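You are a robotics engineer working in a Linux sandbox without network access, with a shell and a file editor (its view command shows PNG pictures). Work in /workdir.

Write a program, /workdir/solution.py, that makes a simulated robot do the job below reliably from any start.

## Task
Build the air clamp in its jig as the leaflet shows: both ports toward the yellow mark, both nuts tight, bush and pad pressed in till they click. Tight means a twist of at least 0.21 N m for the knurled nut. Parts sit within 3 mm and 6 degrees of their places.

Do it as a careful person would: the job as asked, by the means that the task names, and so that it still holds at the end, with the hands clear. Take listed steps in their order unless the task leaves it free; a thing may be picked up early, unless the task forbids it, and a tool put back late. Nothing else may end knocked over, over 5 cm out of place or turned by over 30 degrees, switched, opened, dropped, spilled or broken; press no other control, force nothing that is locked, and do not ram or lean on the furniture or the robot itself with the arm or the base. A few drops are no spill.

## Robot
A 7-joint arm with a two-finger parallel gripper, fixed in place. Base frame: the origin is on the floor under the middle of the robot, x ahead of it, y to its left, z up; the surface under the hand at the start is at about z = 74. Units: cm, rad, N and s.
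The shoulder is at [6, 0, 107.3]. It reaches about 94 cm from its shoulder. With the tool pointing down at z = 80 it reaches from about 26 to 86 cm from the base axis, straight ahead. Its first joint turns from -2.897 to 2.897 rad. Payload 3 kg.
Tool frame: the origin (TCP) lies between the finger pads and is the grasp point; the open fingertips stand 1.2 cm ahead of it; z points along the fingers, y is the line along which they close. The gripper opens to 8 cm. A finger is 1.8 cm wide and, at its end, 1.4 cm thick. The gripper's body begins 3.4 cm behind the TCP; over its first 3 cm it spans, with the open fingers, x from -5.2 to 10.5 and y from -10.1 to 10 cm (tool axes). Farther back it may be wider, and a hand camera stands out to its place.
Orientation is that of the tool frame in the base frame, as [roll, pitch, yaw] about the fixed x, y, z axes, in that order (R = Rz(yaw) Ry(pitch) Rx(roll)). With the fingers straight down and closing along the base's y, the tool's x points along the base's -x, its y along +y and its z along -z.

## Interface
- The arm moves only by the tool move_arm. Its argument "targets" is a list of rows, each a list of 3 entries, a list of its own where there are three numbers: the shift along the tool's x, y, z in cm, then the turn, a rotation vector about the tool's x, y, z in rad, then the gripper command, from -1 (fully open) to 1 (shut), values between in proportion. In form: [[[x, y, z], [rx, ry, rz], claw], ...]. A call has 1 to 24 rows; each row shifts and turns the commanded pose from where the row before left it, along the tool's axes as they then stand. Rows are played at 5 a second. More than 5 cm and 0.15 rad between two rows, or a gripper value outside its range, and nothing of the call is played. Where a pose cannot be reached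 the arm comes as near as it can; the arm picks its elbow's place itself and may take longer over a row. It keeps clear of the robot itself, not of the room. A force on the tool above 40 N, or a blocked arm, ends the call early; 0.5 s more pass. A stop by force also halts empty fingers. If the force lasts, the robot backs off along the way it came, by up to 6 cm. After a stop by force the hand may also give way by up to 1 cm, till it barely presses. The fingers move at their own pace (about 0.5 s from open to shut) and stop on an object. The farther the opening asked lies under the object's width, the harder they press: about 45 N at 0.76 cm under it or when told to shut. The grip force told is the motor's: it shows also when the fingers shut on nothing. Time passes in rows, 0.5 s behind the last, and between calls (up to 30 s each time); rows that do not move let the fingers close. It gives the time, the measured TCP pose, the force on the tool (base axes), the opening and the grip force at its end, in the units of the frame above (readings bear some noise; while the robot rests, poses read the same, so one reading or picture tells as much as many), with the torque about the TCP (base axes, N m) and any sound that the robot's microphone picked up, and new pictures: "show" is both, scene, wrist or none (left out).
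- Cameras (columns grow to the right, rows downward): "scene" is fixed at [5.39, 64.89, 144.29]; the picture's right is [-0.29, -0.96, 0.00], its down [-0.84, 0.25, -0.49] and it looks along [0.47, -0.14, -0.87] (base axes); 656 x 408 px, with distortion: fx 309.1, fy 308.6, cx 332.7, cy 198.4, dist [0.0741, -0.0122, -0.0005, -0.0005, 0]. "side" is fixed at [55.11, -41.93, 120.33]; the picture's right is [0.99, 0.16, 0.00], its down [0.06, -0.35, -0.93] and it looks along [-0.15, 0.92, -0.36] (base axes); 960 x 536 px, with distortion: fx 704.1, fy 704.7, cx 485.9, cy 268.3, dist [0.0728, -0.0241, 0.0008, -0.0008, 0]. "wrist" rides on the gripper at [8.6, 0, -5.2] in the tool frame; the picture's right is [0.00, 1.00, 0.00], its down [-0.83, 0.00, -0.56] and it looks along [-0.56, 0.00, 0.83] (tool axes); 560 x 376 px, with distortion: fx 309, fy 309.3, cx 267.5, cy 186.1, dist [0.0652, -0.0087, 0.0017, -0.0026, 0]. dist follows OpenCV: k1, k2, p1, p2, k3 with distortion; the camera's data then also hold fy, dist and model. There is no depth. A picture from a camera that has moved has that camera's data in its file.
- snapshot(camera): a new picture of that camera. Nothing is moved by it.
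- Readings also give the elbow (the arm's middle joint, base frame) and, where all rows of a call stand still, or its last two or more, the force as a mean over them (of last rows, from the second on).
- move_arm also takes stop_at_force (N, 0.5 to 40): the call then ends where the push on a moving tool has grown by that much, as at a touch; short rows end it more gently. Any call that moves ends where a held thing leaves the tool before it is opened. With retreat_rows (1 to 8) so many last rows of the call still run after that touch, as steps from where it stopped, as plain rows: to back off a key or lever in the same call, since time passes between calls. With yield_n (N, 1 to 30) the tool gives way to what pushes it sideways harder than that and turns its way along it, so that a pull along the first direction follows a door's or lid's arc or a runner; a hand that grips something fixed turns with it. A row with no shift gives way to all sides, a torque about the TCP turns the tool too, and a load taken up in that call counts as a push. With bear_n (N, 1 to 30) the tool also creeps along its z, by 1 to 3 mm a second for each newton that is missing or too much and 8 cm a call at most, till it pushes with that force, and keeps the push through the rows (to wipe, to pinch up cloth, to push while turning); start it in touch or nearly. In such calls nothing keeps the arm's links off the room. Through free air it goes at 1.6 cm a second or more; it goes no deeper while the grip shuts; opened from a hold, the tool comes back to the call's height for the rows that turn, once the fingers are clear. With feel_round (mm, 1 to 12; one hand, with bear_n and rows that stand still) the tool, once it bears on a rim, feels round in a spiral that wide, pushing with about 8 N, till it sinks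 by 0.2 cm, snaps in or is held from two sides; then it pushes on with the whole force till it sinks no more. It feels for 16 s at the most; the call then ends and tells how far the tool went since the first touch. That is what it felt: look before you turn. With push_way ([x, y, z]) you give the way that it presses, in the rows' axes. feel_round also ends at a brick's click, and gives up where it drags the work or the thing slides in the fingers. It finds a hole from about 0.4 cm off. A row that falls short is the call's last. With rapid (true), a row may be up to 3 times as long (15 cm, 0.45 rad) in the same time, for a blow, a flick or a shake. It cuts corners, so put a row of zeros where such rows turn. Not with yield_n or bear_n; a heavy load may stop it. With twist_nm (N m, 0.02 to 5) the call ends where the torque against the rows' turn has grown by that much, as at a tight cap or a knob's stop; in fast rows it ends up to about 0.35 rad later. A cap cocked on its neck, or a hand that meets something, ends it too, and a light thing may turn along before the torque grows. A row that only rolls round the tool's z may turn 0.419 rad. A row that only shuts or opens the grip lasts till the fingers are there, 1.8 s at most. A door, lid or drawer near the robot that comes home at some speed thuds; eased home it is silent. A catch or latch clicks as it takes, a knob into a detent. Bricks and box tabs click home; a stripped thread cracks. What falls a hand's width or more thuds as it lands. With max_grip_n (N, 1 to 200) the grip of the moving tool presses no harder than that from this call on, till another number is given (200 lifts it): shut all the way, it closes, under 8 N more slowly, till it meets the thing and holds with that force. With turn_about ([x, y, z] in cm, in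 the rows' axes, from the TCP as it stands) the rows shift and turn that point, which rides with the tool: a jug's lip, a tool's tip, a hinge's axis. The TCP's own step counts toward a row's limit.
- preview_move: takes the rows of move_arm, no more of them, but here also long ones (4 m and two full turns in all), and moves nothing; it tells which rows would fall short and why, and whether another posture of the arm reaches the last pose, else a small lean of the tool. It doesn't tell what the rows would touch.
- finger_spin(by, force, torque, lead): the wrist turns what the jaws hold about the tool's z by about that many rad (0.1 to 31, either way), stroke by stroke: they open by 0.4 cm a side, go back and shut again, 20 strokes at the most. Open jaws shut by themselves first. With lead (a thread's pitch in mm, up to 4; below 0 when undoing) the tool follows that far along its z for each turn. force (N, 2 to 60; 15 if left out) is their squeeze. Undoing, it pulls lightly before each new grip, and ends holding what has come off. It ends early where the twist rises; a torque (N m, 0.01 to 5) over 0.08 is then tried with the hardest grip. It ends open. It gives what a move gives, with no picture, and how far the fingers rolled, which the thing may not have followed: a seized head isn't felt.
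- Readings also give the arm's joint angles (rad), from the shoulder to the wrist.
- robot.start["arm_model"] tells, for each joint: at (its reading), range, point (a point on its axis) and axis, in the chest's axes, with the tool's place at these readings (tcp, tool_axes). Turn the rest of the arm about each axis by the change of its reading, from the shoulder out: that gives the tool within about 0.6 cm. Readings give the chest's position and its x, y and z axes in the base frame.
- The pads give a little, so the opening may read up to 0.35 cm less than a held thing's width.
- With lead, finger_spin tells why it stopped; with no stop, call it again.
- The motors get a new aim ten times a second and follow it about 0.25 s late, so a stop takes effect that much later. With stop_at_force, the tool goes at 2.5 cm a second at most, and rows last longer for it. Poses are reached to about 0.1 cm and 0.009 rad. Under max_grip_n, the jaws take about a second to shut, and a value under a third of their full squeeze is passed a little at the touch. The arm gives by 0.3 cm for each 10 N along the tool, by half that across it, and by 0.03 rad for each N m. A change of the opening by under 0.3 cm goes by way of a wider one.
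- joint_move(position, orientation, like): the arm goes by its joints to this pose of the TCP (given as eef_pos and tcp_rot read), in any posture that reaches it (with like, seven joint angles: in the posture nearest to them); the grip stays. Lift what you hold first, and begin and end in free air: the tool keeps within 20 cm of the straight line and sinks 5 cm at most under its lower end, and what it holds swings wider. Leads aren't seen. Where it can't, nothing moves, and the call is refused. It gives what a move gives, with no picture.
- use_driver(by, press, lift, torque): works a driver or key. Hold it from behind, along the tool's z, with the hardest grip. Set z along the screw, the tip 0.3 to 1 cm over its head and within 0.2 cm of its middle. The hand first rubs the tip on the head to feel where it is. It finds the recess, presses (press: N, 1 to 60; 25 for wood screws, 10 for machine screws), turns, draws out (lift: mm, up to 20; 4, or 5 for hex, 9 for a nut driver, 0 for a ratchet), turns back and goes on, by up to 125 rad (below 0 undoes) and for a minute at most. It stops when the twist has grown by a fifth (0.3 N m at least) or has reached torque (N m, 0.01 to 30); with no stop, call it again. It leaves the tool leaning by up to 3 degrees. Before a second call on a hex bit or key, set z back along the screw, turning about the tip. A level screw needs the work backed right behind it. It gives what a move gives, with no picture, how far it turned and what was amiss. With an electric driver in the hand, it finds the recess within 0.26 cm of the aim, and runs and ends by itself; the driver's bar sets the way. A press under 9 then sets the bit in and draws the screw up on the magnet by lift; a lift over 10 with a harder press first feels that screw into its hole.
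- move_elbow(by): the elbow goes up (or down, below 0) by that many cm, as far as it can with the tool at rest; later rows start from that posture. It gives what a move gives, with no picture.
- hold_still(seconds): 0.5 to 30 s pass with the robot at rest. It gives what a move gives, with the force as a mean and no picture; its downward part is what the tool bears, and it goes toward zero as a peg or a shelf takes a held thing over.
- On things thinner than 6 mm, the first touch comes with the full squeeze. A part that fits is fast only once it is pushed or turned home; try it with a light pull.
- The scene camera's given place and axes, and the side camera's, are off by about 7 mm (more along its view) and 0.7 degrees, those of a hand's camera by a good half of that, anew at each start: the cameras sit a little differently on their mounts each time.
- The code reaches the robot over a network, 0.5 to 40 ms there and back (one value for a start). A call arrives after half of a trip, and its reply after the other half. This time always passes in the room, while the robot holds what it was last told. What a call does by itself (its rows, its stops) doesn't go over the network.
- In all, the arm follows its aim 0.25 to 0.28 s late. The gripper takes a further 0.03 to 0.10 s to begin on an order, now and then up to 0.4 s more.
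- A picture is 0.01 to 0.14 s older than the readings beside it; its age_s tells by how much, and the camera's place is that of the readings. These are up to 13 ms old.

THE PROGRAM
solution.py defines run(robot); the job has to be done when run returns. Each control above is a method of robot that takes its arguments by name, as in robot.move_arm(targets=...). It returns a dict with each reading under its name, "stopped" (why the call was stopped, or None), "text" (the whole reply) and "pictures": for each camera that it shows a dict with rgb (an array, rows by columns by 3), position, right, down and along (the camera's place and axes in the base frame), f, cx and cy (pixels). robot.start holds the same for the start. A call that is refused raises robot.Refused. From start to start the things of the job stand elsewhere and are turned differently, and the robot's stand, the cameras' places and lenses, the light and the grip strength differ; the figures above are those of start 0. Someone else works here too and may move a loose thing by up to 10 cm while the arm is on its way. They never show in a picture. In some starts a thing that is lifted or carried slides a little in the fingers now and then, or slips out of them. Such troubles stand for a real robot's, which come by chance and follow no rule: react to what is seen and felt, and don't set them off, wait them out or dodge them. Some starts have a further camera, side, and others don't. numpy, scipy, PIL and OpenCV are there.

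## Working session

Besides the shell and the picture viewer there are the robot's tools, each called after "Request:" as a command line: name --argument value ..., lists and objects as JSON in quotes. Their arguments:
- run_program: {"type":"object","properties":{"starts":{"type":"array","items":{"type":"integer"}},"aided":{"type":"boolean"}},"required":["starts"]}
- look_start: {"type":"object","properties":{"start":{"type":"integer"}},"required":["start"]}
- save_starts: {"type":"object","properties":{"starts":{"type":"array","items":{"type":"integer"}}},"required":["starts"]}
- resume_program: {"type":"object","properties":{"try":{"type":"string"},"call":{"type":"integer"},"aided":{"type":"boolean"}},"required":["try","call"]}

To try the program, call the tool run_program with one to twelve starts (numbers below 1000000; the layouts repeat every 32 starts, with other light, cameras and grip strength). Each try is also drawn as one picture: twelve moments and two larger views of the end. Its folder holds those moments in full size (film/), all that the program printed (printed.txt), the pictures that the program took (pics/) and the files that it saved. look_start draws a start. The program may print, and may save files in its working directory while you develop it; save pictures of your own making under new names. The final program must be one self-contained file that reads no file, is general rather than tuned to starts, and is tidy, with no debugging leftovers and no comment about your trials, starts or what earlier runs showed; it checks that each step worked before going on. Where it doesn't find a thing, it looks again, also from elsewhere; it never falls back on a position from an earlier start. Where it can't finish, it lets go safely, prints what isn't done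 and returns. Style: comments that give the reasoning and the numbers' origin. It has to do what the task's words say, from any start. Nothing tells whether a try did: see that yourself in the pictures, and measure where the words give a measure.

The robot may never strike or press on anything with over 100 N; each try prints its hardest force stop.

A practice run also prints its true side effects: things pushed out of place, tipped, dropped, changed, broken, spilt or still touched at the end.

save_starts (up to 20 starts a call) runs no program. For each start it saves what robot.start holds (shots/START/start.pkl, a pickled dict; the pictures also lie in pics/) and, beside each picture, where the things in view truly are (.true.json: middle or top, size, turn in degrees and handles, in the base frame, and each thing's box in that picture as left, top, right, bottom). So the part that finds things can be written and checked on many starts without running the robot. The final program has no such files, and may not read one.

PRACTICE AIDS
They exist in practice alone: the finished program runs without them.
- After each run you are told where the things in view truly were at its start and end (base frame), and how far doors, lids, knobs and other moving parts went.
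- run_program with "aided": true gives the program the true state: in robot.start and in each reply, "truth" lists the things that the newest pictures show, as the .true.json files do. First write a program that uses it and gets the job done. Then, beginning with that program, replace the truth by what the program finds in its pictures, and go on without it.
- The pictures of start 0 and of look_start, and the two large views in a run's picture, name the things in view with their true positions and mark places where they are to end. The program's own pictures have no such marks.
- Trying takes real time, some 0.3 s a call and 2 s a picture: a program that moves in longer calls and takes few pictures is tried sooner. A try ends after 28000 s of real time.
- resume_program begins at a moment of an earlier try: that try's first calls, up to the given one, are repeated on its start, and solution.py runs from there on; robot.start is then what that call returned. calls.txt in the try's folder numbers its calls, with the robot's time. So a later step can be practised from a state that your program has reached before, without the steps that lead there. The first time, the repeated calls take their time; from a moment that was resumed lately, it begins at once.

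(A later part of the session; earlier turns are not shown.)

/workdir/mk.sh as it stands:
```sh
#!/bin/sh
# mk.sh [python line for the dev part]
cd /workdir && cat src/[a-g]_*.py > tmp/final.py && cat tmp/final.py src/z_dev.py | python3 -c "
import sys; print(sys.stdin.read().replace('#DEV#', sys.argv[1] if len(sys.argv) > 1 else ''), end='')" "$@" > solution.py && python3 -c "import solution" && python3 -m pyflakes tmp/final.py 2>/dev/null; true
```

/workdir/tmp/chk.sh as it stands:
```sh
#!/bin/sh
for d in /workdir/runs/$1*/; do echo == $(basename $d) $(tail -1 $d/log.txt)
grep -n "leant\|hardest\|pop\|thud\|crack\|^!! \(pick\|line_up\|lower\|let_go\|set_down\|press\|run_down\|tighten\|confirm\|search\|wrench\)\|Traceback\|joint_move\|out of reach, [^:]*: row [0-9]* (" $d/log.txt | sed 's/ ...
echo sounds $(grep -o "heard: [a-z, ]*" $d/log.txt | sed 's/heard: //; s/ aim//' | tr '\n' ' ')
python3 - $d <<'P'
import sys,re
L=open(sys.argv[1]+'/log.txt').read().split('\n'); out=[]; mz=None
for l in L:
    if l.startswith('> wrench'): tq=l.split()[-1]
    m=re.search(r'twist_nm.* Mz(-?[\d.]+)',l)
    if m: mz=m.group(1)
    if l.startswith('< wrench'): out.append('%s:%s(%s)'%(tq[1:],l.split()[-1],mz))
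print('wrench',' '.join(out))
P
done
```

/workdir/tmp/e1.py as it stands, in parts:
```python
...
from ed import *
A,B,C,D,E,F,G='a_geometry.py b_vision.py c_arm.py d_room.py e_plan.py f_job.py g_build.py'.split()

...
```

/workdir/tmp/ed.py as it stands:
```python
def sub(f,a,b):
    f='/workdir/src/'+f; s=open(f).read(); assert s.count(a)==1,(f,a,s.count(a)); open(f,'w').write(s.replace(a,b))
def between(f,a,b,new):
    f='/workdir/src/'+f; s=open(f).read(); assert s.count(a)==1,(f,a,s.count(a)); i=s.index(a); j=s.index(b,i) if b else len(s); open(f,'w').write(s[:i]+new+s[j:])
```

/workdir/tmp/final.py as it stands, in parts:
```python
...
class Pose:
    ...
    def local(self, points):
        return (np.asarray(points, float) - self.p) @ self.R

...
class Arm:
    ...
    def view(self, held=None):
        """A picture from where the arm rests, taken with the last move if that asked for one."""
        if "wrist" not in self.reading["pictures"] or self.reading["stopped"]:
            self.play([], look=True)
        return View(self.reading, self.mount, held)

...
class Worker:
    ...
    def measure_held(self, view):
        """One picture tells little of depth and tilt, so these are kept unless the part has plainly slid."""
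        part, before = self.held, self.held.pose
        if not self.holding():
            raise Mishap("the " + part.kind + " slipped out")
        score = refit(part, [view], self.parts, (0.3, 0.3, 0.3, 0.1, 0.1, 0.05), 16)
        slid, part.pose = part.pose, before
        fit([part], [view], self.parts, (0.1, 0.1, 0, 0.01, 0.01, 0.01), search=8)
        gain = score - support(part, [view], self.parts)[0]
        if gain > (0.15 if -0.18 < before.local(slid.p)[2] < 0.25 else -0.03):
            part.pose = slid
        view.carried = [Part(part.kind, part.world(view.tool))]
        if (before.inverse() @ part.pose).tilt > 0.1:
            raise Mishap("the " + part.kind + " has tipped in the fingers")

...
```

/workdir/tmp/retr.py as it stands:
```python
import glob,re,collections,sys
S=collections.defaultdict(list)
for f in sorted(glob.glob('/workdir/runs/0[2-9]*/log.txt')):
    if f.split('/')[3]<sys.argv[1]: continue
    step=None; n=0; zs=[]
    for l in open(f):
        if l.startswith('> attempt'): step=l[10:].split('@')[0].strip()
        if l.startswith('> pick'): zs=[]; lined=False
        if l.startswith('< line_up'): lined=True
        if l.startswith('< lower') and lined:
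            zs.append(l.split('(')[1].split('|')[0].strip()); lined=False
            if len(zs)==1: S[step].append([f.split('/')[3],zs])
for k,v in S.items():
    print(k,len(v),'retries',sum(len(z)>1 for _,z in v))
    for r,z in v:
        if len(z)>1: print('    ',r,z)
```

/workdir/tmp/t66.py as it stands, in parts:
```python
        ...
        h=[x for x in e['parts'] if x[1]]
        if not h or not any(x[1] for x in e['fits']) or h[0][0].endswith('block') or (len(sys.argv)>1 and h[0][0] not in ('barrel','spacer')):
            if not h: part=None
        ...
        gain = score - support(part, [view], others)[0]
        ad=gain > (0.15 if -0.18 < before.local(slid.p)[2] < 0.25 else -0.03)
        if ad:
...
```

```bash
cd /workdir/tmp; cat > e60.py <<'E'
from ed import *
sub('f_job.py','''        if gain > (0.15 if -0.18 < before.local(slid.p)[2] < 0.25 else -0.03):
''','''        # The fit's depth is good to 1.6 % of the distance; into the fingers a part hardly ever slides.
        slide = -before.local(slid.p)[2] / np.linalg.norm(before.p - view.mount.pose.p)
        if gain > (0.15 if -0.022 < slide < 0.016 else -0.03):
''')
E
python3 e60.py; python3 - <<'E'
s=open('t66.py').read()
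s=s.replace("ad=gain > (0.15 if -0.18 < before.local(slid.p)[2] < 0.25 else -0.03)","slide = -before.local(slid.p)[2] / np.linalg.norm(before.p - view.mount.pose.p); ad=gain > (0.15 if -0.022 < slide < 0.016 else -0.03)").replace(" or h[0][0].endswith('block')","")
open('t66.py','w').write(s)
E
python3 t66.py; cd ..; ./mk.sh; awk 'length>118' tmp/final.py
```

```text
039_start118 42 piston adopt: move [-0.04  0.02 -2.08] tilt 0.02 sup 0.86 gain 0.35
039_start118 73 front block adopt: move [-0.05 -0.01  0.05] tilt 0.00 sup 1.00 gain 0.16
039_start118 89 washer adopt: move [0.05 0.01 0.13] tilt 0.07 sup 0.97 gain 0.31
039_start118 97 washer adopt: move [-0.09 -0.09 -0.11] tilt 0.03 sup 0.98 gain 0.19
039_start119 69 washer adopt: move [-0.06  0.07  0.01] tilt 0.09 sup 0.91 gain 0.16
039_start119 121 pad adopt: move [ 0.04  0.06 -0.02] tilt 0.04 sup 0.79 gain 0.15
039_start120 77 washer adopt: move [-0.09  0.01  0.01] tilt 0.09 sup 0.94 gain 0.18
039_start121 78 washer adopt: move [-0.04  0.12  0.07] tilt 0.09 sup 0.83 gain 0.17
039_start122 54 front block adopt: move [ 0.07 -0.01 -0.18] tilt 0.05 sup 0.91 gain 0.32
039_start122 107 pad adopt: move [ 0.01  0.06 -0.35] tilt 0.02 sup 0.94 gain 0.33
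039_start123 18 rear block adopt: move [ 0.2   0.67 -0.14] tilt 0.04 sup 0.80 gain 0.28
039_start123 75 washer adopt: move [ 0.11 -0.01  0.04] tilt 0.08 sup 0.97 gain 0.16
barrel 25 sup mean 0.93 min 0.78 gain mean 0.000 p90 0.01 max 0.05
bush 24 sup mean 0.95 min 0.87 gain mean -0.001 p90 0.01 max 0.02
front block 26 sup mean 0.86 min 0.76 gain mean 0.033 p90 0.14 max 0.14
nut 50 sup mean 0.95 min 0.88 gain mean 0.001 p90 0.03 max 0.04
pad 24 sup mean 0.92 min 0.78 gain mean 0.009 p90 0.03 max 0.11
piston 26 sup mean 0.88 min 0.75 gain mean 0.006 p90 0.08 max 0.10
rear block 23 sup mean 0.83 min 0.78 gain mean 0.005 p90 0.02 max 0.03
ring 49 sup mean 0.89 min 0.75 gain mean -0.016 p90 0.02 max 0.06
spacer 24 sup mean 0.91 min 0.83 gain mean -0.001 p90 0.02 max 0.03
washer 46 sup mean 0.89 min 0.72 gain mean 0.019 p90 0.08 max 0.13
```

```bash
cd /workdir; cat runs/03[1-9]*/printed.txt | sed 's/row [0-9]*/row N/' | cut -c1-110 | sort | uniq -c | sort -rn | head -50
```

```text
     17 ring: dropped on purpose.
      7 ring: the arm touched something on its way to the ring.
      4 first ring: the ring is not in its place.
      4 barrel: the barrel is not where it was.
      3 first ring: stopped on the way: stopped in row N: the held thing left the tool; the commanded pose is now the 
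      3 Stopped: a fallen part does not stay upright. Not done: ring.
      2 spacer: stopped on the way: the held thing left the tool (test).
      2 second washer: the washer is not in its place.
      2 second ring: the ring is not where it was.
      2 second ring: stopped on the way: the held thing left the tool (test).
      2 second nut: stopped on the way: the held thing left the tool (test).
      2 ring: stopped on the way: stopped in row N: the held thing left the tool; the commanded pose is now the measur
      2 rear block: the rear block slipped out.
      2 rear block: the rear block does not go in.
      2 first washer: the washer is not in its place.
      2 first ring: stopped on the way: the held thing left the tool (test).
      2 first nut: the nut slipped out.
      2 first nut: stopped on the way: the held thing left the tool (test).
      2 barrel: stopped on the way: stopped in row N: the held thing left the tool; the commanded pose is now the meas
      2 Stopped: the ring has lodged where the fingers cannot get at it. Not done: ring.
      1 spacer: the spacer is not where it was.
      1 spacer: the fingers missed the spacer.
      1 spacer: stopped on the way: stopped in row N: the held thing left the tool; the commanded pose is now the meas
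      1 second ring: the ring is not in its place.
      1 second ring: stopped on the way: stopped in row N: the held thing left the tool; the commanded pose is now the
      1 second nut: the nut is not where it was.
      1 second nut: stopped on the way: stopped in row N: the force on the tool passed its limit at 41 N (the readings
      1 room round the jig: the washer has tipped in the fingers.
      1 rear block: the rear block touched something above its place.
      1 rear block: stopped on the way: stopped in row N: the held thing left the tool; the commanded pose is now the 
      1 piston: the piston touched something above its place.
      1 piston: the piston is not in its place.
      1 pad: the pad is not in its place.
      1 front block: the front block slipped out.
      1 front block: the front block is not where it was.
      1 front block: the front block is not in its place.
      1 first washer: stopped on the way: out of reach.
      1 first ring: the arm touched something on its way to the ring.
      1 first nut: the nut is not where it was.
      1 bush: the bush slipped out.
      1 bush: the bush is not where it was.
      1 bush: stopped on the way: the held thing left the tool (test).
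      1 barrel: the barrel is not in its place.
      1 Stopped: there is no room for the hand at the washer. Not done: second washer, first nut, second nut, tighteni
      1 Stopped: there is no room for the hand at the ring. Not done: first ring, barrel, piston, spacer, second ring,
      1 Stopped: there is no room for the hand at the nut. Not done: second nut, tightening, pad.
      1 Stopped: not found: ring. Not done: second ring, front block, bush, first washer, second washer, first nut, se
      1 Stopped: not found: ring. Not done: first ring, barrel, piston, spacer, second ring, front block, bush, first 
      1 Stopped: not found: pad. Not done: pad.
      1 Stopped: not found: front block. Not done: front block, bush, first washer, second washer, first nut, second n
```

Request:
run_program --starts '[124,125,126,127,128,129,130,131,132,133,134,135]'

```text
start 124: the program ran to its end; ended at 1020 s after 493 calls; force stops 0; side effects: none; picture: runs/040_start124/film.png
truly, at the start (base frame, cm): rear end block middle [40.8, 71.1, 80.6], turned 71.0 degrees; buffer ring middle [45.3, 24.4, 74.4], turned 26.0 degrees; cylinder barrel middle [24.7, 48.1, 78.0], turned 138.0 degrees; piston rod middle [53.0, 67.2, 80.3], turned 97.0 degrees; stroke spacer middle [36.6, 48.1, 75.0], turned 91.0 degrees; buffer ring middle [25.6, 59.7, 74.4], turned -20.0 degrees; front end block middle [69.0, 30.6, 75.3], turned -150.0 degrees; flat washer middle [57.4, 60.3, 76.0], turned -48.0 degrees; flat washer middle [60.4, 57.0, 76.0], turned -48.0 degrees; rod bush middle [57.3, 35.8, 75.1], turned -63.0 degrees; pressure pad middle [41.3, 29.8, 75.0], turned 72.0 degrees; knurled nut middle [43.5, 39.3, 74.9], turned 154.0 degrees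; knurled nut middle [33.0, 38.1, 74.9], turned 166.0 degrees
truly, at the end (base frame, cm): rear end block middle [49.2, 48.5, 81.6], turned -45.0 degrees; buffer ring middle [49.9, 49.1, 78.0], turned -151.0 degrees; cylinder barrel middle [49.8, 49.1, 81.0], turned 113.0 degrees; piston rod middle [49.8, 49.0, 84.7], turned 103.0 degrees; stroke spacer middle [49.8, 49.0, 81.0], turned 126.0 degrees; buffer ring middle [49.8, 49.0, 82.4], turned -45.0 degrees; front end block middle [49.2, 48.5, 85.7], turned -45.0 degrees; flat washer middle [52.9, 45.9, 87.2], turned 30.0 degrees; flat washer middle [46.8, 52.2, 87.2], turned -26.0 degrees; rod bush middle [49.8, 49.1, 86.8], turned -58.0 degrees; pressure pad middle [49.8, 49.0, 91.0], turned 70.0 degrees; knurled nut middle [53.0, 46.0, 88.3], turned -108.0 degrees; knurled nut middle [46.7, 52.2, 88.3], turned -144.0 degrees; washer holder middle [58.9, 58.7, 75.2], turned -48.0 degrees; leaflet middle [74.9, 66.3, 87.3], turned -47.0 degrees
pad: the pad is not where it was.

start 125: the program ran to its end; ended at 1364 s after 620 calls; force stops 0; side effects: none; picture: runs/040_start125/film.png
truly, at the start (base frame, cm): rear end block middle [39.0, 63.0, 80.6], turned -57.0 degrees; buffer ring middle [50.4, 29.8, 74.4], turned 77.0 degrees; cylinder barrel middle [20.9, 47.5, 78.0], turned -162.0 degrees; piston rod middle [41.3, 29.3, 80.3], turned 8.0 degrees; stroke spacer middle [33.4, 32.2, 75.0], turned 175.0 degrees; buffer ring middle [51.1, 60.6, 74.4], turned 144.0 degrees; front end block middle [68.2, 39.4, 75.3], turned -40.0 degrees; flat washer middle [55.5, 56.1, 76.0], turned -47.0 degrees; flat washer middle [58.5, 52.9, 76.0], turned -47.0 degrees; rod bush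 middle [57.0, 8.2, 75.1], turned 107.0 degrees; pressure pad middle [63.6, 16.8, 75.0], turned -103.0 degrees; knurled nut middle [61.3, 28.5, 74.9], turned 109.0 degrees; knurled nut middle [79.5, 36.5, 74.9], turned -42.0 degrees
truly, at the end (base frame, cm): rear end block middle [49.3, 41.4, 81.6], turned -45.0 degrees; buffer ring middle [49.9, 42.1, 78.0], turned 92.0 degrees; cylinder barrel middle [49.9, 42.0, 81.0], turned 173.0 degrees; piston rod middle [49.9, 42.1, 84.7], turned 89.0 degrees; stroke spacer middle [49.9, 42.1, 81.0], turned 166.0 degrees; buffer ring middle [49.9, 42.0, 82.4], turned 157.0 degrees; front end block middle [49.3, 41.5, 85.7], turned -46.0 degrees; flat washer middle [46.8, 45.2, 87.2], turned -36.0 degrees; flat washer middle [53.0, 39.0, 87.2], turned -32.0 degrees; rod bush middle [49.9, 42.1, 86.8], turned 141.0 degrees; pressure pad middle [49.9, 42.1, 91.0], turned -78.0 degrees; knurled nut middle [46.8, 45.2, 88.3], turned -175.0 degrees; knurled nut middle [53.0, 38.9, 88.3], turned 60.0 degrees; washer holder middle [57.0, 54.5, 75.2], turned -47.0 degrees; leaflet middle [65.9, 66.3, 87.3], turned -43.0 degrees
rear block: the rear block slipped out.
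piston: the piston is not in its place.
front block: the front block has tipped in the fingers.

start 126: the program ran to its end; ended at 1061 s after 530 calls; force stops 0; side effects: none; picture: runs/040_start126/film.png
truly, at the start (base frame, cm): rear end block middle [48.3, 68.6, 80.6], turned -56.0 degrees; buffer ring middle [51.2, 29.3, 74.4], turned -55.0 degrees; cylinder barrel middle [39.5, 59.3, 78.0], turned -39.0 degrees; piston rod middle [28.8, 68.9, 80.3], turned -118.0 degrees; stroke spacer middle [64.2, 51.9, 75.0], turned -14.0 degrees; buffer ring middle [25.2, 49.2, 74.4], turned -64.0 degrees; front end block middle [72.2, 33.9, 75.3], turned 60.0 degrees; flat washer middle [56.5, 60.1, 76.0], turned -36.0 degrees; flat washer middle [60.1, 57.5, 76.0], turned -36.0 degrees; rod bush middle [25.8, 58.7, 75.1], turned 103.0 degrees; pressure pad middle [30.1, 45.5, 75.0], turned 180.0 degrees; knurled nut middle [59.6, 36.0, 74.9], turned 11.0 degrees; knurled nut middle [51.0, 17.9, 74.9], turned 143.0 degrees; washer holder middle [58.3, 58.8, 75.2], turned -36.0 degrees
truly, at the end (base frame, cm): rear end block middle [49.2, 48.6, 81.6], turned -46.0 degrees; buffer ring middle [49.8, 49.2, 78.0], turned 108.0 degrees; cylinder barrel middle [49.8, 49.2, 81.0], turned -52.0 degrees; piston rod middle [49.9, 49.2, 84.7], turned -142.0 degrees; stroke spacer middle [49.8, 49.2, 81.0], turned -58.0 degrees; buffer ring middle [49.8, 49.2, 82.4], turned -89.0 degrees; front end block middle [49.2, 48.6, 85.7], turned -46.0 degrees; flat washer middle [46.8, 52.3, 87.2], turned -25.0 degrees; flat washer middle [52.9, 46.0, 87.2], turned -16.0 degrees; rod bush middle [49.8, 49.2, 86.8], turned 78.0 degrees; pressure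 pad middle [49.9, 49.2, 91.0], turned 164.0 degrees; knurled nut middle [46.7, 52.3, 88.3], turned 108.0 degrees; knurled nut middle [52.9, 46.0, 88.3], turned -132.0 degrees; washer holder middle [58.3, 58.9, 75.2], turned -36.0 degrees; leaflet middle [69.3, 74.5, 87.3], turned -42.0 degrees

start 127: the program ran to its end; ended at 1094 s after 543 calls; force stops 0; side effects: none; picture: runs/040_start127/film.png
truly, at the start (base frame, cm): rear end block middle [66.1, 10.2, 80.6], turned 117.0 degrees; buffer ring middle [53.7, 0.6, 74.4], turned -107.0 degrees; cylinder barrel middle [50.4, -21.1, 78.0], turned -70.0 degrees; piston rod middle [79.7, -0.9, 80.3], turned 116.0 degrees; stroke spacer middle [52.0, -32.1, 75.0], turned 60.0 degrees; buffer ring middle [68.2, -1.6, 74.4], turned -88.0 degrees; front end block middle [62.5, -39.2, 75.3], turned -118.0 degrees; flat washer middle [75.1, -10.8, 76.0], turned -66.0 degrees; flat washer middle [76.9, -14.8, 76.0], turned -66.0 degrees; rod bush middle [48.0, -43.8, 75.1], turned 73.0 degrees; pressure pad middle [47.2, -37.9, 75.0], turned 7.0 degrees; knurled nut middle [78.1, -44.1, 74.9], turned 67.0 degrees; knurled nut middle [81.6, -28.3, 74.9], turned -68.0 degrees
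truly, at the end (base frame, cm): rear end block middle [64.1, -15.5, 81.6], turned -90.0 degrees; buffer ring middle [65.0, -15.4, 78.0], turned -139.0 degrees; cylinder barrel middle [65.0, -15.5, 81.0], turned -50.0 degrees; piston rod middle [65.0, -15.5, 84.7], turned 106.0 degrees; stroke spacer middle [65.0, -15.5, 81.0], turned 77.0 degrees; buffer ring middle [65.0, -15.4, 82.4], turned -100.0 degrees; front end block middle [64.2, -15.5, 85.7], turned -90.0 degrees; flat washer middle [65.0, -19.9, 87.2], turned -180.0 degrees; flat washer middle [65.0, -11.1, 87.2], turned -173.0 degrees; rod bush middle [65.0, -15.5, 86.8], turned 100.0 degrees; pressure pad middle [65.0, -15.5, 91.0], turned 36.0 degrees; knurled nut middle [65.0, -19.9, 88.3], turned 61.0 degrees; knurled nut middle [65.0, -11.1, 88.3], turned 11.0 degrees; washer holder middle [75.9, -12.8, 75.2], turned -66.0 degrees; leaflet middle [96.5, -25.3, 87.3], turned -92.0 degrees
bush: the bush is not where it was.

start 128: the program ran to its end; ended at 1209 s after 602 calls; force stops 0; side effects: none; picture: runs/040_start128/film.png
truly, at the start (base frame, cm): rear end block middle [32.3, 65.2, 80.6], turned 78.0 degrees; buffer ring middle [38.7, 57.0, 74.4], turned 3.0 degrees; cylinder barrel middle [41.4, 29.5, 78.0], turned -158.0 degrees; piston rod middle [21.5, 51.7, 80.3], turned 136.0 degrees; stroke spacer middle [60.7, 27.0, 75.0], turned -82.0 degrees; buffer ring middle [47.9, 55.6, 74.4], turned 137.0 degrees; front end block middle [65.3, 32.6, 75.3], turned 131.0 degrees; flat washer middle [56.0, 53.6, 76.0], turned -69.0 degrees; flat washer middle [57.6, 49.5, 76.0], turned -69.0 degrees; rod bush middle [31.0, 51.1, 75.1], turned 93.0 degrees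; pressure pad middle [80.5, 37.9, 75.0], turned 173.0 degrees; knurled nut middle [61.2, 43.3, 74.9], turned 20.0 degrees; knurled nut middle [71.7, 38.6, 74.9], turned 58.0 degrees
truly, at the end (base frame, cm): rear end block middle [49.3, 41.5, 81.6], turned -45.0 degrees; buffer ring middle [49.9, 42.0, 82.4], turned -15.0 degrees; cylinder barrel middle [49.9, 42.0, 81.0], turned -158.0 degrees; piston rod middle [49.9, 42.0, 84.7], turned 101.0 degrees; stroke spacer middle [49.9, 42.0, 81.0], turned -42.0 degrees; buffer ring middle [49.9, 42.1, 78.0], turned -61.0 degrees; front end block middle [49.3, 41.4, 85.7], turned -46.0 degrees; flat washer middle [46.8, 45.2, 87.2], turned -66.0 degrees; flat washer middle [52.9, 38.9, 87.2], turned -177.0 degrees; rod bush middle [49.9, 42.0, 86.8], turned 77.0 degrees; pressure pad middle [49.9, 42.0, 91.0], turned -142.0 degrees; knurled nut middle [52.9, 38.9, 88.3], turned 127.0 degrees; knurled nut middle [46.8, 45.2, 88.3], turned 106.0 degrees; washer holder middle [56.8, 51.5, 75.2], turned -69.0 degrees; leaflet middle [71.8, 64.5, 87.3], turned -44.0 degrees
second nut: the nut is not where it was.

start 129: the program ran to its end; ended at 1068 s after 533 calls; force stops 0; side effects: none; picture: runs/040_start129/film.png
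truly, at the start (base frame, cm): rear end block middle [39.3, 56.8, 80.6], turned 148.0 degrees; buffer ring middle [38.5, 40.8, 74.4], turned 61.0 degrees; cylinder barrel middle [54.6, 54.9, 78.0], turned -102.0 degrees; piston rod middle [23.9, 49.4, 80.3], turned -35.0 degrees; stroke spacer middle [30.7, 35.0, 75.0], turned -144.0 degrees; buffer ring middle [50.0, 13.0, 74.4], turned -154.0 degrees; front end block middle [75.7, 31.4, 75.3], turned -66.0 degrees; flat washer middle [65.5, 43.6, 76.0], turned -43.0 degrees; flat washer middle [68.7, 40.6, 76.0], turned -43.0 degrees; rod bush middle [43.1, 27.9, 75.1], turned -107.0 degrees; pressure pad middle [38.4, 31.9, 75.0], turned 140.0 degrees; knurled nut middle [70.0, 23.6, 74.9], turned -53.0 degrees; knurled nut middle [74.5, 11.7, 74.9], turned -99.0 degrees
truly, at the end (base frame, cm): rear end block middle [56.3, 34.4, 81.6], turned -45.0 degrees; buffer ring middle [57.0, 35.0, 82.4], turned 47.0 degrees; cylinder barrel middle [56.9, 34.9, 81.0], turned -104.0 degrees; piston rod middle [57.0, 35.0, 84.7], turned -71.0 degrees; stroke spacer middle [57.0, 35.0, 81.0], turned -162.0 degrees; buffer ring middle [56.9, 34.9, 78.0], turned 19.0 degrees; front end block middle [56.4, 34.4, 85.7], turned -45.0 degrees; flat washer middle [60.1, 31.8, 87.2], turned -135.0 degrees; flat washer middle [53.9, 38.1, 87.2], turned 58.0 degrees; rod bush middle [57.0, 35.0, 86.8], turned -32.0 degrees; pressure pad middle [57.0, 35.0, 91.0], turned 134.0 degrees; knurled nut middle [60.0, 31.8, 88.3], turned 24.0 degrees; knurled nut middle [53.8, 38.1, 88.3], turned 13.0 degrees; washer holder middle [67.1, 42.1, 75.2], turned -43.0 degrees; leaflet middle [87.2, 47.7, 87.3], turned -46.0 degrees

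start 130: the program ran to its end; ended at 1477 s after 659 calls; force stops 0; side effects: none; picture: runs/040_start130/film.png
truly, at the start (base frame, cm): rear end block middle [40.9, 68.0, 80.6], turned -42.0 degrees; buffer ring middle [51.8, 25.8, 74.4], turned -60.0 degrees; cylinder barrel middle [51.5, 59.4, 78.0], turned -4.0 degrees; piston rod middle [34.6, 36.5, 80.3], turned 99.0 degrees; stroke spacer middle [50.4, 33.1, 75.0], turned 48.0 degrees; buffer ring middle [27.9, 47.1, 74.4], turned -91.0 degrees; front end block middle [66.9, 11.7, 75.3], turned -143.0 degrees; flat washer middle [63.6, 50.6, 76.0], turned -45.0 degrees; flat washer middle [66.7, 47.5, 76.0], turned -45.0 degrees; rod bush middle [37.9, 53.6, 75.1], turned -79.0 degrees; pressure pad middle [73.2, 24.1, 75.0], turned 25.0 degrees; knurled nut middle [75.2, 34.1, 74.9], turned 78.0 degrees; knurled nut middle [63.2, 25.4, 74.9], turned 92.0 degrees
truly, at the end (base frame, cm): rear end block middle [56.3, 41.4, 81.6], turned -45.0 degrees; buffer ring middle [56.9, 42.0, 82.4], turned -56.0 degrees; cylinder barrel middle [56.9, 42.0, 81.0], turned -47.0 degrees; piston rod middle [56.9, 42.0, 84.7], turned 82.0 degrees; stroke spacer middle [56.9, 42.0, 81.0], turned 42.0 degrees; buffer ring middle [56.9, 42.0, 78.0], turned 92.0 degrees; front end block middle [56.3, 41.4, 85.7], turned -45.0 degrees; flat washer middle [60.0, 38.9, 87.2], turned -175.0 degrees; flat washer middle [53.8, 45.1, 87.2], turned -135.0 degrees; rod bush middle [56.9, 42.0, 86.8], turned -105.0 degrees; pressure pad middle [56.9, 42.0, 91.0], turned 40.0 degrees; knurled nut middle [53.8, 45.2, 88.3], turned 173.0 degrees; knurled nut middle [60.0, 38.9, 88.3], turned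 174.0 degrees; washer holder middle [65.2, 49.1, 75.2], turned -45.0 degrees; leaflet middle [72.4, 70.5, 87.3], turned -42.0 degrees
truly, parts that move: top tool cabinet drawer slides from 0 (shut) to 375 (open) mm: 0 at the start, 0 to 0 on the way, 0 at the end
barrel: the barrel is not in its place.
barrel: the barrel is not where it was.

start 131: the program ran to its end; ended at 1022 s after 507 calls; force stops 0; side effects: none; picture: runs/040_start131/film.png
truly, at the start (base frame, cm): rear end block middle [35.8, 67.1, 80.6], turned 110.0 degrees; buffer ring middle [21.2, 49.7, 74.4], turned 77.0 degrees; cylinder barrel middle [50.9, 59.0, 78.0], turned -6.0 degrees; piston rod middle [22.8, 63.0, 80.3], turned 112.0 degrees; stroke spacer middle [55.0, 26.5, 75.0], turned -91.0 degrees; buffer ring middle [34.2, 40.2, 74.4], turned 66.0 degrees; front end block middle [59.7, 9.8, 75.3], turned 49.0 degrees; flat washer middle [62.8, 47.8, 76.0], turned -64.0 degrees; flat washer middle [64.8, 43.9, 76.0], turned -64.0 degrees; rod bush middle [21.3, 40.3, 75.1], turned 148.0 degrees; pressure pad middle [35.5, 47.9, 75.0], turned -172.0 degrees; knurled nut middle [42.1, 19.7, 74.9], turned -173.0 degrees; knurled nut middle [44.7, 29.7, 74.9], turned 61.0 degrees
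truly, at the end (base frame, cm): rear end block middle [49.2, 41.5, 81.6], turned -46.0 degrees; buffer ring middle [49.8, 42.1, 82.4], turned 49.0 degrees; cylinder barrel middle [49.8, 42.1, 81.0], turned -11.0 degrees; piston rod middle [49.8, 42.1, 84.7], turned 67.0 degrees; stroke spacer middle [49.8, 42.2, 81.0], turned -74.0 degrees; buffer ring middle [49.8, 42.1, 78.0], turned 87.0 degrees; front end block middle [49.2, 41.5, 85.7], turned -45.0 degrees; flat washer middle [46.7, 45.3, 87.2], turned -65.0 degrees; flat washer middle [52.9, 38.9, 87.2], turned -95.0 degrees; rod bush middle [49.8, 42.1, 86.8], turned 114.0 degrees; pressure pad middle [49.8, 42.1, 91.0], turned 163.0 degrees; knurled nut middle [46.8, 45.2, 88.3], turned -104.0 degrees; knurled nut middle [52.9, 38.9, 88.3], turned 150.0 degrees; washer holder middle [63.9, 45.9, 75.2], turned -65.0 degrees; leaflet middle [73.5, 62.3, 87.3], turned -49.0 degrees
truly, parts that move: top tool cabinet drawer slides from 0 (shut) to 375 (open) mm: 0 at the start, 0 to 0 on the way, 0 at the end
second washer: the washer has tipped in the fingers.

start 132: the program ran to its end; ended at 988 s after 485 calls; force stops 0; side effects: none; picture: runs/040_start132/film.png
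truly, at the start (base frame, cm): rear end block middle [31.3, 54.7, 80.6], turned 64.0 degrees; buffer ring middle [43.6, 65.7, 74.4], turned -85.0 degrees; cylinder barrel middle [41.4, 32.2, 78.0], turned -27.0 degrees; piston rod middle [45.9, 57.4, 80.3], turned -59.0 degrees; stroke spacer middle [51.7, 8.5, 75.0], turned 64.0 degrees; buffer ring middle [52.3, 59.8, 74.4], turned -169.0 degrees; front end block middle [71.6, 31.5, 75.3], turned -80.0 degrees; flat washer middle [59.4, 49.2, 76.0], turned -53.0 degrees; flat washer middle [62.1, 45.7, 76.0], turned -53.0 degrees; rod bush middle [78.9, 37.0, 75.1], turned -53.0 degrees; pressure pad middle [53.0, 20.4, 75.0], turned -44.0 degrees; knurled nut middle [69.8, 19.4, 74.9], turned 7.0 degrees; knurled nut middle [70.1, 45.6, 74.9], turned 131.0 degrees
truly, at the end (base frame, cm): rear end block middle [52.8, 37.9, 81.6], turned -44.0 degrees; buffer ring middle [53.4, 38.6, 78.0], turned -91.0 degrees; cylinder barrel middle [53.4, 38.5, 81.0], turned -19.0 degrees; piston rod middle [53.4, 38.5, 84.7], turned -84.0 degrees; stroke spacer middle [53.4, 38.5, 81.0], turned 89.0 degrees; buffer ring middle [53.4, 38.5, 82.4], turned -163.0 degrees; front end block middle [52.7, 37.9, 85.7], turned -44.0 degrees; flat washer middle [50.2, 41.6, 87.2], turned -61.0 degrees; flat washer middle [56.5, 35.5, 87.2], turned -151.0 degrees; rod bush middle [53.3, 38.6, 86.8], turned -7.0 degrees; pressure pad middle [53.4, 38.5, 91.0], turned -37.0 degrees; knurled nut middle [50.2, 41.6, 88.3], turned 85.0 degrees; knurled nut middle [56.5, 35.5, 88.3], turned -105.0 degrees; washer holder middle [60.8, 47.4, 75.2], turned -53.0 degrees; leaflet middle [73.9, 61.6, 87.3], turned -45.0 degrees

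start 133: the program ran to its end; ended at 1193 s after 569 calls; force stops 0; side effects: none; picture: runs/040_start133/film.png
truly, at the start (base frame, cm): rear end block middle [42.1, 42.5, 80.6], turned -44.0 degrees; buffer ring middle [42.9, 29.3, 74.4], turned -127.0 degrees; cylinder barrel middle [43.6, 57.6, 78.0], turned -68.0 degrees; piston rod middle [52.5, 24.1, 80.3], turned -111.0 degrees; stroke spacer middle [60.0, 51.2, 75.0], turned 61.0 degrees; buffer ring middle [51.0, 11.8, 74.4], turned 163.0 degrees; front end block middle [79.2, 27.2, 75.3], turned -135.0 degrees; flat washer middle [66.2, 40.1, 76.0], turned -45.0 degrees; flat washer middle [69.4, 37.0, 76.0], turned -45.0 degrees; rod bush middle [70.2, 19.7, 75.1], turned -35.0 degrees; pressure pad middle [84.1, 19.6, 75.0], turned -48.0 degrees; knurled nut middle [56.8, 16.3, 74.9], turned 92.0 degrees; knurled nut middle [64.7, 7.9, 74.9], turned 33.0 degrees; washer holder middle [67.8, 38.5, 75.2], turned -45.0 degrees
truly, at the end (base frame, cm): rear end block middle [59.9, 30.9, 81.6], turned -45.0 degrees; buffer ring middle [60.5, 31.6, 82.4], turned -134.0 degrees; cylinder barrel middle [60.5, 31.5, 81.0], turned -73.0 degrees; piston rod middle [60.5, 31.5, 84.7], turned -108.0 degrees; stroke spacer middle [60.5, 31.5, 81.0], turned 73.0 degrees; buffer ring middle [60.5, 31.5, 78.0], turned 19.0 degrees; front end block middle [59.9, 30.9, 85.7], turned -45.0 degrees; flat washer middle [63.6, 28.4, 87.2], turned -156.0 degrees; flat washer middle [57.4, 34.6, 87.2], turned -136.0 degrees; rod bush middle [60.5, 31.5, 86.8], turned -30.0 degrees; pressure pad middle [60.5, 31.5, 91.0], turned -25.0 degrees; knurled nut middle [63.6, 28.4, 88.3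], turned -125.0 degrees; knurled nut middle [57.4, 34.6, 88.3], turned 108.0 degrees; washer holder middle [67.8, 38.5, 75.2], turned -44.0 degrees; leaflet middle [78.4, 53.3, 87.3], turned -43.0 degrees
second nut: stopped on the way: stopped in row 1: the held thing left the tool; the commanded pose is now the measured one.

start 134: the program ran to its end; ended at 1077 s after 516 calls; force stops 0; side effects: none; picture: runs/040_start134/film.png
truly, at the start (base frame, cm): rear end block middle [31.1, 64.1, 80.6], turned -1.0 degrees; buffer ring middle [56.7, 45.5, 74.4], turned 166.0 degrees; cylinder barrel middle [37.8, 53.6, 78.0], turned 53.0 degrees; piston rod middle [28.1, 43.5, 80.3], turned 100.0 degrees; stroke spacer middle [55.3, 20.2, 75.0], turned 79.0 degrees; buffer ring middle [63.2, 51.9, 74.4], turned -135.0 degrees; front end block middle [81.0, 36.1, 75.3], turned -171.0 degrees; flat washer middle [50.6, 56.5, 76.0], turned -21.0 degrees; flat washer middle [54.7, 55.0, 76.0], turned -21.0 degrees; rod bush middle [39.6, 34.2, 75.1], turned 173.0 degrees; pressure pad middle [72.3, 31.1, 75.0], turned -36.0 degrees; knurled nut middle [40.9, 26.7, 74.9], turned 4.0 degrees; knurled nut middle [64.0, 26.2, 74.9], turned -84.0 degrees
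truly, at the end (base frame, cm): rear end block middle [45.7, 45.0, 81.6], turned -45.0 degrees; buffer ring middle [46.3, 45.6, 78.0], turned -171.0 degrees; cylinder barrel middle [46.3, 45.6, 81.0], turned 39.0 degrees; piston rod middle [46.3, 45.7, 84.7], turned 83.0 degrees; stroke spacer middle [46.2, 45.7, 81.0], turned 104.0 degrees; buffer ring middle [46.3, 45.7, 82.4], turned -103.0 degrees; front end block middle [45.7, 45.1, 85.7], turned -45.0 degrees; flat washer middle [49.4, 42.6, 87.2], turned -18.0 degrees; flat washer middle [43.2, 48.7, 87.2], turned -96.0 degrees; rod bush middle [46.3, 45.7, 86.8], turned 179.0 degrees; pressure pad middle [46.3, 45.7, 91.0], turned -21.0 degrees; knurled nut middle [43.2, 48.7, 88.3], turned 59.0 degrees; knurled nut middle [49.4, 42.5, 88.3], turned 36.0 degrees; washer holder middle [52.7, 55.7, 75.2], turned -21.0 degrees; leaflet middle [66.8, 68.6, 87.3], turned -42.0 degrees

start 135: the program ran to its end; ended at 1048 s after 526 calls; force stops 0; side effects: none; picture: runs/040_start135/film.png
truly, at the start (base frame, cm): rear end block middle [37.3, 60.6, 80.6], turned -105.0 degrees; buffer ring middle [51.8, 25.4, 74.4], turned -147.0 degrees; cylinder barrel middle [48.2, 19.9, 78.0], turned 151.0 degrees; piston rod middle [22.5, 42.2, 80.3], turned -86.0 degrees; stroke spacer middle [65.0, 30.0, 75.0], turned -143.0 degrees; buffer ring middle [30.4, 34.9, 74.4], turned -149.0 degrees; front end block middle [69.3, 14.8, 75.3], turned 137.0 degrees; flat washer middle [56.3, 49.6, 76.0], turned -33.0 degrees; flat washer middle [60.0, 47.2, 76.0], turned -33.0 degrees; rod bush middle [40.7, 18.9, 75.1], turned 54.0 degrees; pressure pad middle [79.7, 33.3, 75.0], turned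 136.0 degrees; knurled nut middle [41.5, 29.4, 74.9], turned 119.0 degrees; knurled nut middle [61.6, 25.6, 74.9], turned -4.0 degrees
truly, at the end (base frame, cm): rear end block middle [52.8, 37.9, 81.6], turned -45.0 degrees; buffer ring middle [53.3, 38.5, 82.4], turned -141.0 degrees; cylinder barrel middle [53.3, 38.5, 81.0], turned 171.0 degrees; piston rod middle [53.4, 38.5, 84.7], turned -121.0 degrees; stroke spacer middle [53.3, 38.5, 81.0], turned -141.0 degrees; buffer ring middle [53.4, 38.5, 78.0], turned 28.0 degrees; front end block middle [52.7, 37.9, 85.7], turned -45.0 degrees; flat washer middle [56.4, 35.4, 87.2], turned 25.0 degrees; flat washer middle [50.3, 41.6, 87.2], turned 23.0 degrees; rod bush middle [53.3, 38.5, 86.8], turned 71.0 degrees; pressure pad middle [53.4, 38.5, 91.0], turned 151.0 degrees; knurled nut middle [50.2, 41.6, 88.3], turned 172.0 degrees; knurled nut middle [56.5, 35.4, 88.3], turned 107.0 degrees; washer holder middle [58.2, 48.4, 75.2], turned -34.0 degrees; leaflet middle [68.2, 59.4, 87.3], turned -43.0 degrees
```

```bash
cd /workdir; N=8 tmp/chk.sh 040 | grep -v "joint_move\|^wrench"; python3 tmp/retr.py 040 | cut -c1-260; awk '/> attempt barrel/,/> attempt piston/' runs/040_start130/log.txt | grep -v "#" | cut -c1-150 | head -90
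```

```text
== 040_start124 cpu 33 calls 493 views 120
851:!! pick the pad is not where it was
sounds snap snap
== 040_start125 cpu 97 calls 620 views 165
33:!! pick the rear block slipped out
241: #107 t253 move_arm 8 -> 0.02 0.17 103.06 op 0.00 heard: thud | stopped in row 8: the held thing left the tool; the commanded pose is now the meas
242:!! line_up stopped on the way: stopped in row 8: the held thing left the tool; the commanded pose is now the measured one
268:!! confirm the piston is not in its place
542:!! line_up the front block has tipped in the fingers
sounds thud snap snap
== 040_start126 cpu 30 calls 530 views 118
sounds snap snap
== 040_start127 cpu 36 calls 543 views 132
379:!! pick the bush is not where it was
sounds snap snap
== 040_start128 cpu 40 calls 602 views 125
661:!! pick the nut is not where it was
sounds snap snap
== 040_start129 cpu 30 calls 532 views 113
sounds snap snap
== 040_start130 cpu 117 calls 659 views 171
119: #56 t156 move_arm 7 -> -0.13 0.06 98.48 op 0.00 heard: thud | stopped in row 7: the held thing left the tool; the commanded pose is now the measu
120:!! line_up stopped on the way: stopped in row 7: the held thing left the tool; the commanded pose is now the measured one
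146:!! confirm the barrel is not in its place
293: #178 t508 move_arm 5 -> -26.98 10.35 102.78 op 8.01 out of reach, approached as far as the arm can: row 5 (row 5: the arm is stretched; short by 
298: #179 t510 move_arm 3 -> -26.88 10.11 103.83 op 8.01 out of reach, approached as far as the arm can: row 1 (row 1: the arm is stretched; short by 
369:!! pick the barrel is not where it was
sounds thud snap snap
== 040_start131 cpu 35 calls 507 views 123
473:!! pick the washer has tipped in the fingers
sounds snap snap
== 040_start132 cpu 33 calls 485 views 117
sounds snap snap
== 040_start133 cpu 43 calls 569 views 135
649: #308 t669 move_arm 8 -> 8.05 -13.37 95.35 op 0.01 heard: thud 
651:!! line_up stopped on the way: stopped in row 1: the held thing left the tool; the commanded pose is now the measured one
sounds snap thud snap
== 040_start134 cpu 33 calls 516 views 121
128: #65 t171 move_arm 10 {'show': 'wrist'} -> -0.04 -0.35 90.56 op 2.85 out of reach, approached as far as the arm can: row 2 (row 2: joint 6 at its 
sounds snap snap
== 040_start135 cpu 35 calls 526 views 124
sounds snap snap
rear block 12 retries 1
     040_start127 ['-0.02 0.00 75.29', '0.01 -0.09 75.45', '0.00 0.18 75.48', '-0.07 0.11 75.02']
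first ring 12 retries 2
     040_start125 ['0.04 0.08 78.02', '0.02 0.10 78.00', '0.05 0.03 77.60']
     040_start126 ['0.04 0.03 78.02', '0.02 -0.01 77.98', '0.02 -0.10 77.60']
barrel 12 retries 0
piston 12 retries 0
spacer 12 retries 0
second ring 12 retries 0
front block 12 retries 1
     040_start133 ['0.00 0.08 87.48', '0.01 0.07 85.92', '0.05 0.05 87.49', '0.00 0.13 85.96', '-0.01 0.02 84.37']
bush 12 retries 0
first washer 12 retries 0
second washer 12 retries 3
     040_start128 ['4.50 0.08 88.20', '4.40 -0.11 87.27']
     040_start129 ['4.47 -0.01 88.08', '4.40 0.00 88.02', '4.41 -0.05 87.41']
     040_start135 ['4.56 -0.02 88.21', '4.39 0.01 87.45']
first nut 12 retries 0
second nut 12 retries 0
pad 12 retries 1
     040_start130 ['0.04 0.05 90.78', '0.05 0.07 90.74', '0.04 -0.03 90.01']
> attempt barrel @46
> make_room barrel 0.25 
< make_room  
> pick barrel 
   elbow [18.41, 12.03, 135.07] -> [8.78, 2.0, 139.66] [1.03, 0.323, -0.581, 1.737, -2.182, -0.436, -0.981] -> [0.738, -0.157, -0.045, 2.199, -0.007, 
      fit v27/1 barrel (-16.11 8.41 73.99 | yaw 41.7 tilt 0.0 0.0) d[0.02 0.01 0.  ] sup 0.84/1.00 
      fit v28/2 barrel (-16.12 8.43 73.99 | yaw 40.8 tilt 0.0 0.0) d[0.01 0.02 0.  ] sup 0.78/0.82 
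      fit v29/1 barrel (-16.20 8.40 76.94 | yaw 40.8 tilt -0.4 0.1) d[ 0.   -0.    0.02] sup 0.88/0.70 hand [-0.07 -0.01  7.45]
      fit v29/1 barrel (-16.20 8.40 76.96 | yaw 40.8 tilt -0.2 0.1) d[0.01 0.   0.  ] sup 0.87/0.70 hand [-0.07 -0.01  7.43]
< pick held (-16.20 8.40 76.96 | yaw 40.8 tilt -0.2 0.1) 
> line_up 81.40 rear block 
!! line_up stopped on the way: stopped in row 7: the held thing left the tool; the commanded pose is now the measured one
> let_go 0.30 
> confirm barrel 
      fit v30/1 barrel (-0.03 -0.04 77.00 | yaw -0.0 tilt 0.0 0.0) d[-0.05 -0.   -0.  ] sup 0.26/0.79 
      fit v31/2 barrel (-0.06 -0.03 77.00 | yaw -0.0 tilt 0.0 0.0) d[-0.02  0.03  0.  ] sup 0.28/0.76 
      fit v32/3 barrel (-0.08 -0.01 77.00 | yaw -0.0 tilt 0.0 0.0) d[ 0.01  0.02 -0.  ] sup 0.56/0.76 
> examine barrel 
< examine None v35
!! confirm the barrel is not in its place
> recover 
> empty_hand 
> search 
      find [] -> []
      find ['barrel'] -> []
> examine barrel 
< examine ('barrel', '(-33.19 6.55 76.34 | yaw 161.7 tilt -54.4 18.0)', 'tilt 1.57 az 2.04') v41
> stand_up barrel 
> dislodge barrel 
> make_room barrel 
< make_room  
> search 
      find [] -> []
      find ['barrel'] -> []
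> examine barrel 
< examine None v46
> examine barrel 
< examine None v48
> examine barrel 
< examine ('barrel', '(-31.18 6.99 76.34 | yaw 163.4 tilt -54.9 16.4)', 'tilt 1.57 az 2.07') v51
> stand_up barrel 
> dislodge barrel 
> make_room barrel 
< make_room  
   elbow [27.59, 21.58, 119.09] -> [21.3, 25.27, 121.37] [0.599, 1.016, 0.761, 1.15, -0.211, 1.054, -1.311] -> [0.998, 0.869, 0.089, 1.141, 0.426, 1.0
> search 
      find [] -> []
      find ['barrel'] -> []
> examine barrel 
< examine None v56
> examine barrel 
< examine ('barrel', '(-29.20 6.68 76.34 | yaw 164.2 tilt -55.1 15.6)', 'tilt 1.57 az 2.08') v59
> stand_up barrel 
> dislodge barrel 
> make_room barrel 
< make_room  
> search 
      find [] -> []
      find ['barrel'] -> []
> examine barrel 
< examine None v64
> examine barrel 
< examine ('barrel', '(-35.20 8.99 76.34 | yaw -14.1 tilt 55.6 -13.9)', 'tilt 1.57 az -1.03') v67
> stand_up barrel 
> make_room barrel 
< make_room  
> pick barrel 
   elbow [21.96, 27.45, 115.3] -> [7.35, 3.1, 140.02] [0.944, 1.094, 0.396, 0.461, -0.349, 1.618, -2.18] -> [1.023, -0.155, 0.028, 2.196, 0.005, 1.101
      fit v68/1 barrel (-35.20 8.99 76.34 | yaw -14.0 tilt 55.6 -13.9) d[-0. -0.  0.] sup 0.88/1.00 
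      fit v69/2 barrel (-35.20 8.99 76.34 | yaw -14.1 tilt 55.6 -13.9) d[0. 0. 0.] sup 0.63/0.76 
      fit v70/1 barrel (-35.22 8.97 79.54 | yaw 165.1 tilt 55.6 -13.9) d[-0.14 -0.05 -0.15] sup 0.67/0.74 hand [-5.61  0.01  3.  ]
      fit v70/1 barrel (-36.30 9.30 79.21 | yaw 161.9 tilt 55.4 -14.4) d[ 0.21 -0.06  0.27] sup 0.42/0.74 hand [-6.47 -0.04  3.79]
      fit v70/1 barrel (-35.85 9.13 79.27 | yaw 141.8 tilt 55.6 -13.7) d[0.35 0.   0.14] sup 0.51/0.75 hand [-6.07  0.02  3.53]
      fit v70/1 barrel (-35.85 9.12 79.28 | yaw 145.5 tilt 55.6 -13.7) d[0.08 0.01 0.26] sup 0.51/0.75 hand [-6.06  0.02  3.52]
      fit v70/1 barrel (-35.48 8.97 79.31 | yaw 156.9 tilt 55.8 -12.8) d[0.15 0.07 0.19] sup 0.55/0.77 hand [-5.73  0.08  3.32]
      fit v70/1 barrel (-35.25 8.89 79.37 | yaw 166.4 tilt 55.7 -13.3) d[0.07 0.09 0.16] sup 0.72/0.73 hand [-5.54  0.1   3.15]
      fit v70/1 barrel (-35.03 8.76 79.94 | yaw 167.5 tilt 55.5 -13.9) d[-0.23  0.16 -0.33] sup 0.37/0.70 hand [-5.57  0.17  2.53]
      fit v70/1 barrel (-34.81 8.65 79.76 | yaw 167.6 tilt 55.6 -13.4) d[-0.2   0.21 -0.14] sup 0.43/0.72 hand [-5.27  0.23  2.59]
      fit v70/1 barrel (-34.35 8.60 79.89 | yaw 166.1 tilt 55.7 -13.1) d[-0.12  0.15 -0.32] sup 0.40/0.70 hand [-4.92  0.16  2.28]
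      fit v70/1 barrel (-34.36 8.53 79.81 | yaw 166.6 tilt 55.8 -12.6) d[-0.35  0.22 -0.13] sup 0.39/0.70 hand [-4.88  0.24  2.34]
      fit v70/1 barrel (-36.37 9.33 79.21 | yaw 30.3 tilt 55.7 -13.3) d[ 0.08 -0.16  0.15] sup 0.36/0.68 hand [-6.53 -0.06  3.83]
      fit v70/1 barrel (-35.85 9.13 79.26 | yaw 152.1 tilt 55.6 -13.7) d[ 0.28 -0.08 -0.02] sup 0.51/0.75 hand [-6.06  0.02  3.54]
      fit v70/1 barrel (-35.85 9.12 79.27 | yaw 150.1 tilt 55.6 -13.7) d[ 0.01 -0.08  0.11] sup 0.51/0.75 hand [-6.06  0.02  3.53]
      fit v70/1 barrel (-35.48 8.97 79.30 | yaw 163.3 tilt 55.8 -12.8) d[ 0.08 -0.02  0.04] sup 0.57/0.77 hand [-5.73  0.08  3.33]
      fit v70/1 barrel (-35.25 8.87 79.35 | yaw -176.8 tilt 55.8 -13.1) d[0.01 0.02 0.02] sup 0.70/0.75 hand [-5.53  0.12  3.18]
      fit v70/1 barrel (-35.08 8.64 79.71 | yaw 171.5 tilt 55.8 -13.1) d[-0.22  0.2  -0.27] sup 0.36/0.72 hand [-5.48  0.3   2.75]
      fit v70/1 barrel (-34.77 8.88 79.64 | yaw 164.5 tilt 55.7 -13.3) d[-0.24 -0.11 -0.18] sup 0.45/0.72 hand [-5.23 -0.01  2.71]
      fit v70/1 barrel (-34.38 8.58 79.56 | yaw 174.6 tilt 55.8 -13.0) d[-0.06  0.09 -0.18] sup 0.41/0.71 hand [-4.79  0.19  2.58]
      fit v70/1 barrel (-34.37 8.56 79.53 | yaw 171.5 tilt 55.9 -12.8) d[-0.31  0.11 -0.03] sup 0.44/0.72 hand [-4.77  0.21  2.6 ]
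      fit v70/1 barrel (-35.17 8.95 79.37 | yaw 136.9 tilt 55.6 -13.9) d[-0.01 -0.04 -0.02] sup 0.54/0.73 hand [-5.48  0.03  3.13]
```

```bash
cd /workdir; awk '/> attempt piston/,/> attempt spacer/' runs/040_start125/log.txt | grep -v "#" | cut -c1-150 | head -44; echo; awk '/> attempt second washer/,/> recover/' runs/040_start131/log.txt | grep -v "#" | cut -c1-160
```

```text
> attempt piston @99
> make_room piston 0.25 
< make_room  
> pick piston 
      fit v43/1 piston (-21.85 -2.32 73.99 | yaw 109.6 tilt 0.0 0.0) d[ 0.03 -0.05  0.  ] sup 0.86/1.00 
      fit v44/2 piston (-21.85 -2.33 73.99 | yaw 109.7 tilt 0.0 0.0) d[-0.01 -0.    0.  ] sup 0.81/0.90 
      fit v45/1 piston (-21.97 -2.34 76.95 | yaw 109.7 tilt 0.2 0.1) d[-0.05 -0.   -0.  ] sup 0.90/0.78 hand [-0.04  0.   11.  ]
      fit v45/1 piston (-21.97 -2.33 76.94 | yaw 109.7 tilt 0.1 0.1) d[-0.05 -0.01 -0.  ] sup 0.91/0.78 hand [-0.04  0.   11.01]
< pick held (-21.97 -2.33 76.94 | yaw 109.7 tilt 0.1 0.1) 
> line_up 87.96 barrel 
!! line_up stopped on the way: stopped in row 8: the held thing left the tool; the commanded pose is now the measured one
> let_go 0.30 
> confirm piston 
      fit v46/1 piston (0.00 0.06 78.36 | yaw -0.0 tilt 0.0 0.0) d[0.01 0.02 0.  ] sup 0.28/0.68 
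      fit v47/2 piston (0.02 0.03 78.36 | yaw -0.0 tilt 0.0 0.0) d[-0.01 -0.03 -0.  ] sup 0.39/0.83 
      fit v48/3 piston (0.04 0.03 78.36 | yaw -0.0 tilt 0.0 0.0) d[ 0.02 -0.01 -0.  ] sup 0.36/0.82 
> examine piston 
< examine None v51
!! confirm the piston is not in its place
> recover 
> empty_hand 
> search 
      find [] -> []
      find ['piston'] -> []
> examine piston 
< examine ('piston', '(-13.29 0.45 76.11 | yaw -2.2 tilt -56.8 2.2)', 'tilt 1.69 az 2.32') v57
> stand_up piston 
> make_room piston 
< make_room  
> pick piston 
      fit v58/1 piston (-13.26 0.42 76.11 | yaw -2.5 tilt -56.8 2.5) d[ 0.   -0.04  0.  ] sup 0.77/1.00 
      fit v59/2 piston (-13.30 0.43 76.11 | yaw -2.5 tilt -56.8 2.5) d[-0.02  0.04  0.  ] sup 0.86/0.81 
      fit v60/1 piston (-13.30 0.43 79.00 | yaw -1.9 tilt -56.8 2.7) d[-0.03 -0.05  0.01] sup 0.82/0.63 hand [ 4.98  0.02 -0.  ]
      fit v60/1 piston (-13.28 0.43 79.02 | yaw -2.3 tilt -56.8 2.6) d[-0.   -0.05 -0.  ] sup 0.79/0.62 hand [ 5.01  0.02 -0.02]
< pick held (-13.28 0.43 79.02 | yaw -2.3 tilt -56.8 2.6) 
> set_down 
      fit v61/1 piston (-19.88 -8.14 78.09 | yaw -72.0 tilt -19.2 53.5) d[-0.02 -0.    0.01] sup 0.88/0.62 hand [ 4.98  0.01 -0.  ]
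      fit v61/1 piston (-19.87 -8.16 78.10 | yaw -72.1 tilt -19.2 53.6) d[-0.   -0.    0.01] sup 0.87/0.61 hand [ 5.01  0.01 -0.01]
> lower 75.71 4.00 
< lower held (-19.89 -8.15 76.11 | yaw -72.1 tilt -19.2 53.6) True
> let_go 0.50 
> examine piston 
< examine ('piston', '(-20.16 -8.24 76.11 | yaw -71.1 tilt -18.4 53.8)', 'tilt 1.69 az 1.11') v64
> stand_up piston 

> attempt second washer @178
> make_room washer 0.25 
< make_room  
> pick washer 
      fit v70/1 holder (7.21 12.64 74.00 | yaw 160.0 tilt 0.0 0.0) d[0.04 0.08 0.  ] sup 1.00/0.95 
      fit v71/2 holder (7.20 12.64 74.00 | yaw 160.4 tilt 0.0 0.0) d[-0.    0.01  0.  ] sup 1.00/0.51 
      fit v72/1 washer (9.26 12.04 78.84 | yaw 160.2 tilt -5.4 -1.9) d[-0.06 -0.06 -0.08] sup 0.95/0.74 hand [-0.09 -0.    1.02]
      fit v72/1 washer (9.18 12.07 78.76 | yaw 160.4 tilt 0.0 -0.0) d[-0.12 -0.    0.  ] sup 0.72/0.75 hand [-0.15  0.05  1.1 ]
!! pick the washer has tipped in the fingers
> recover 
```

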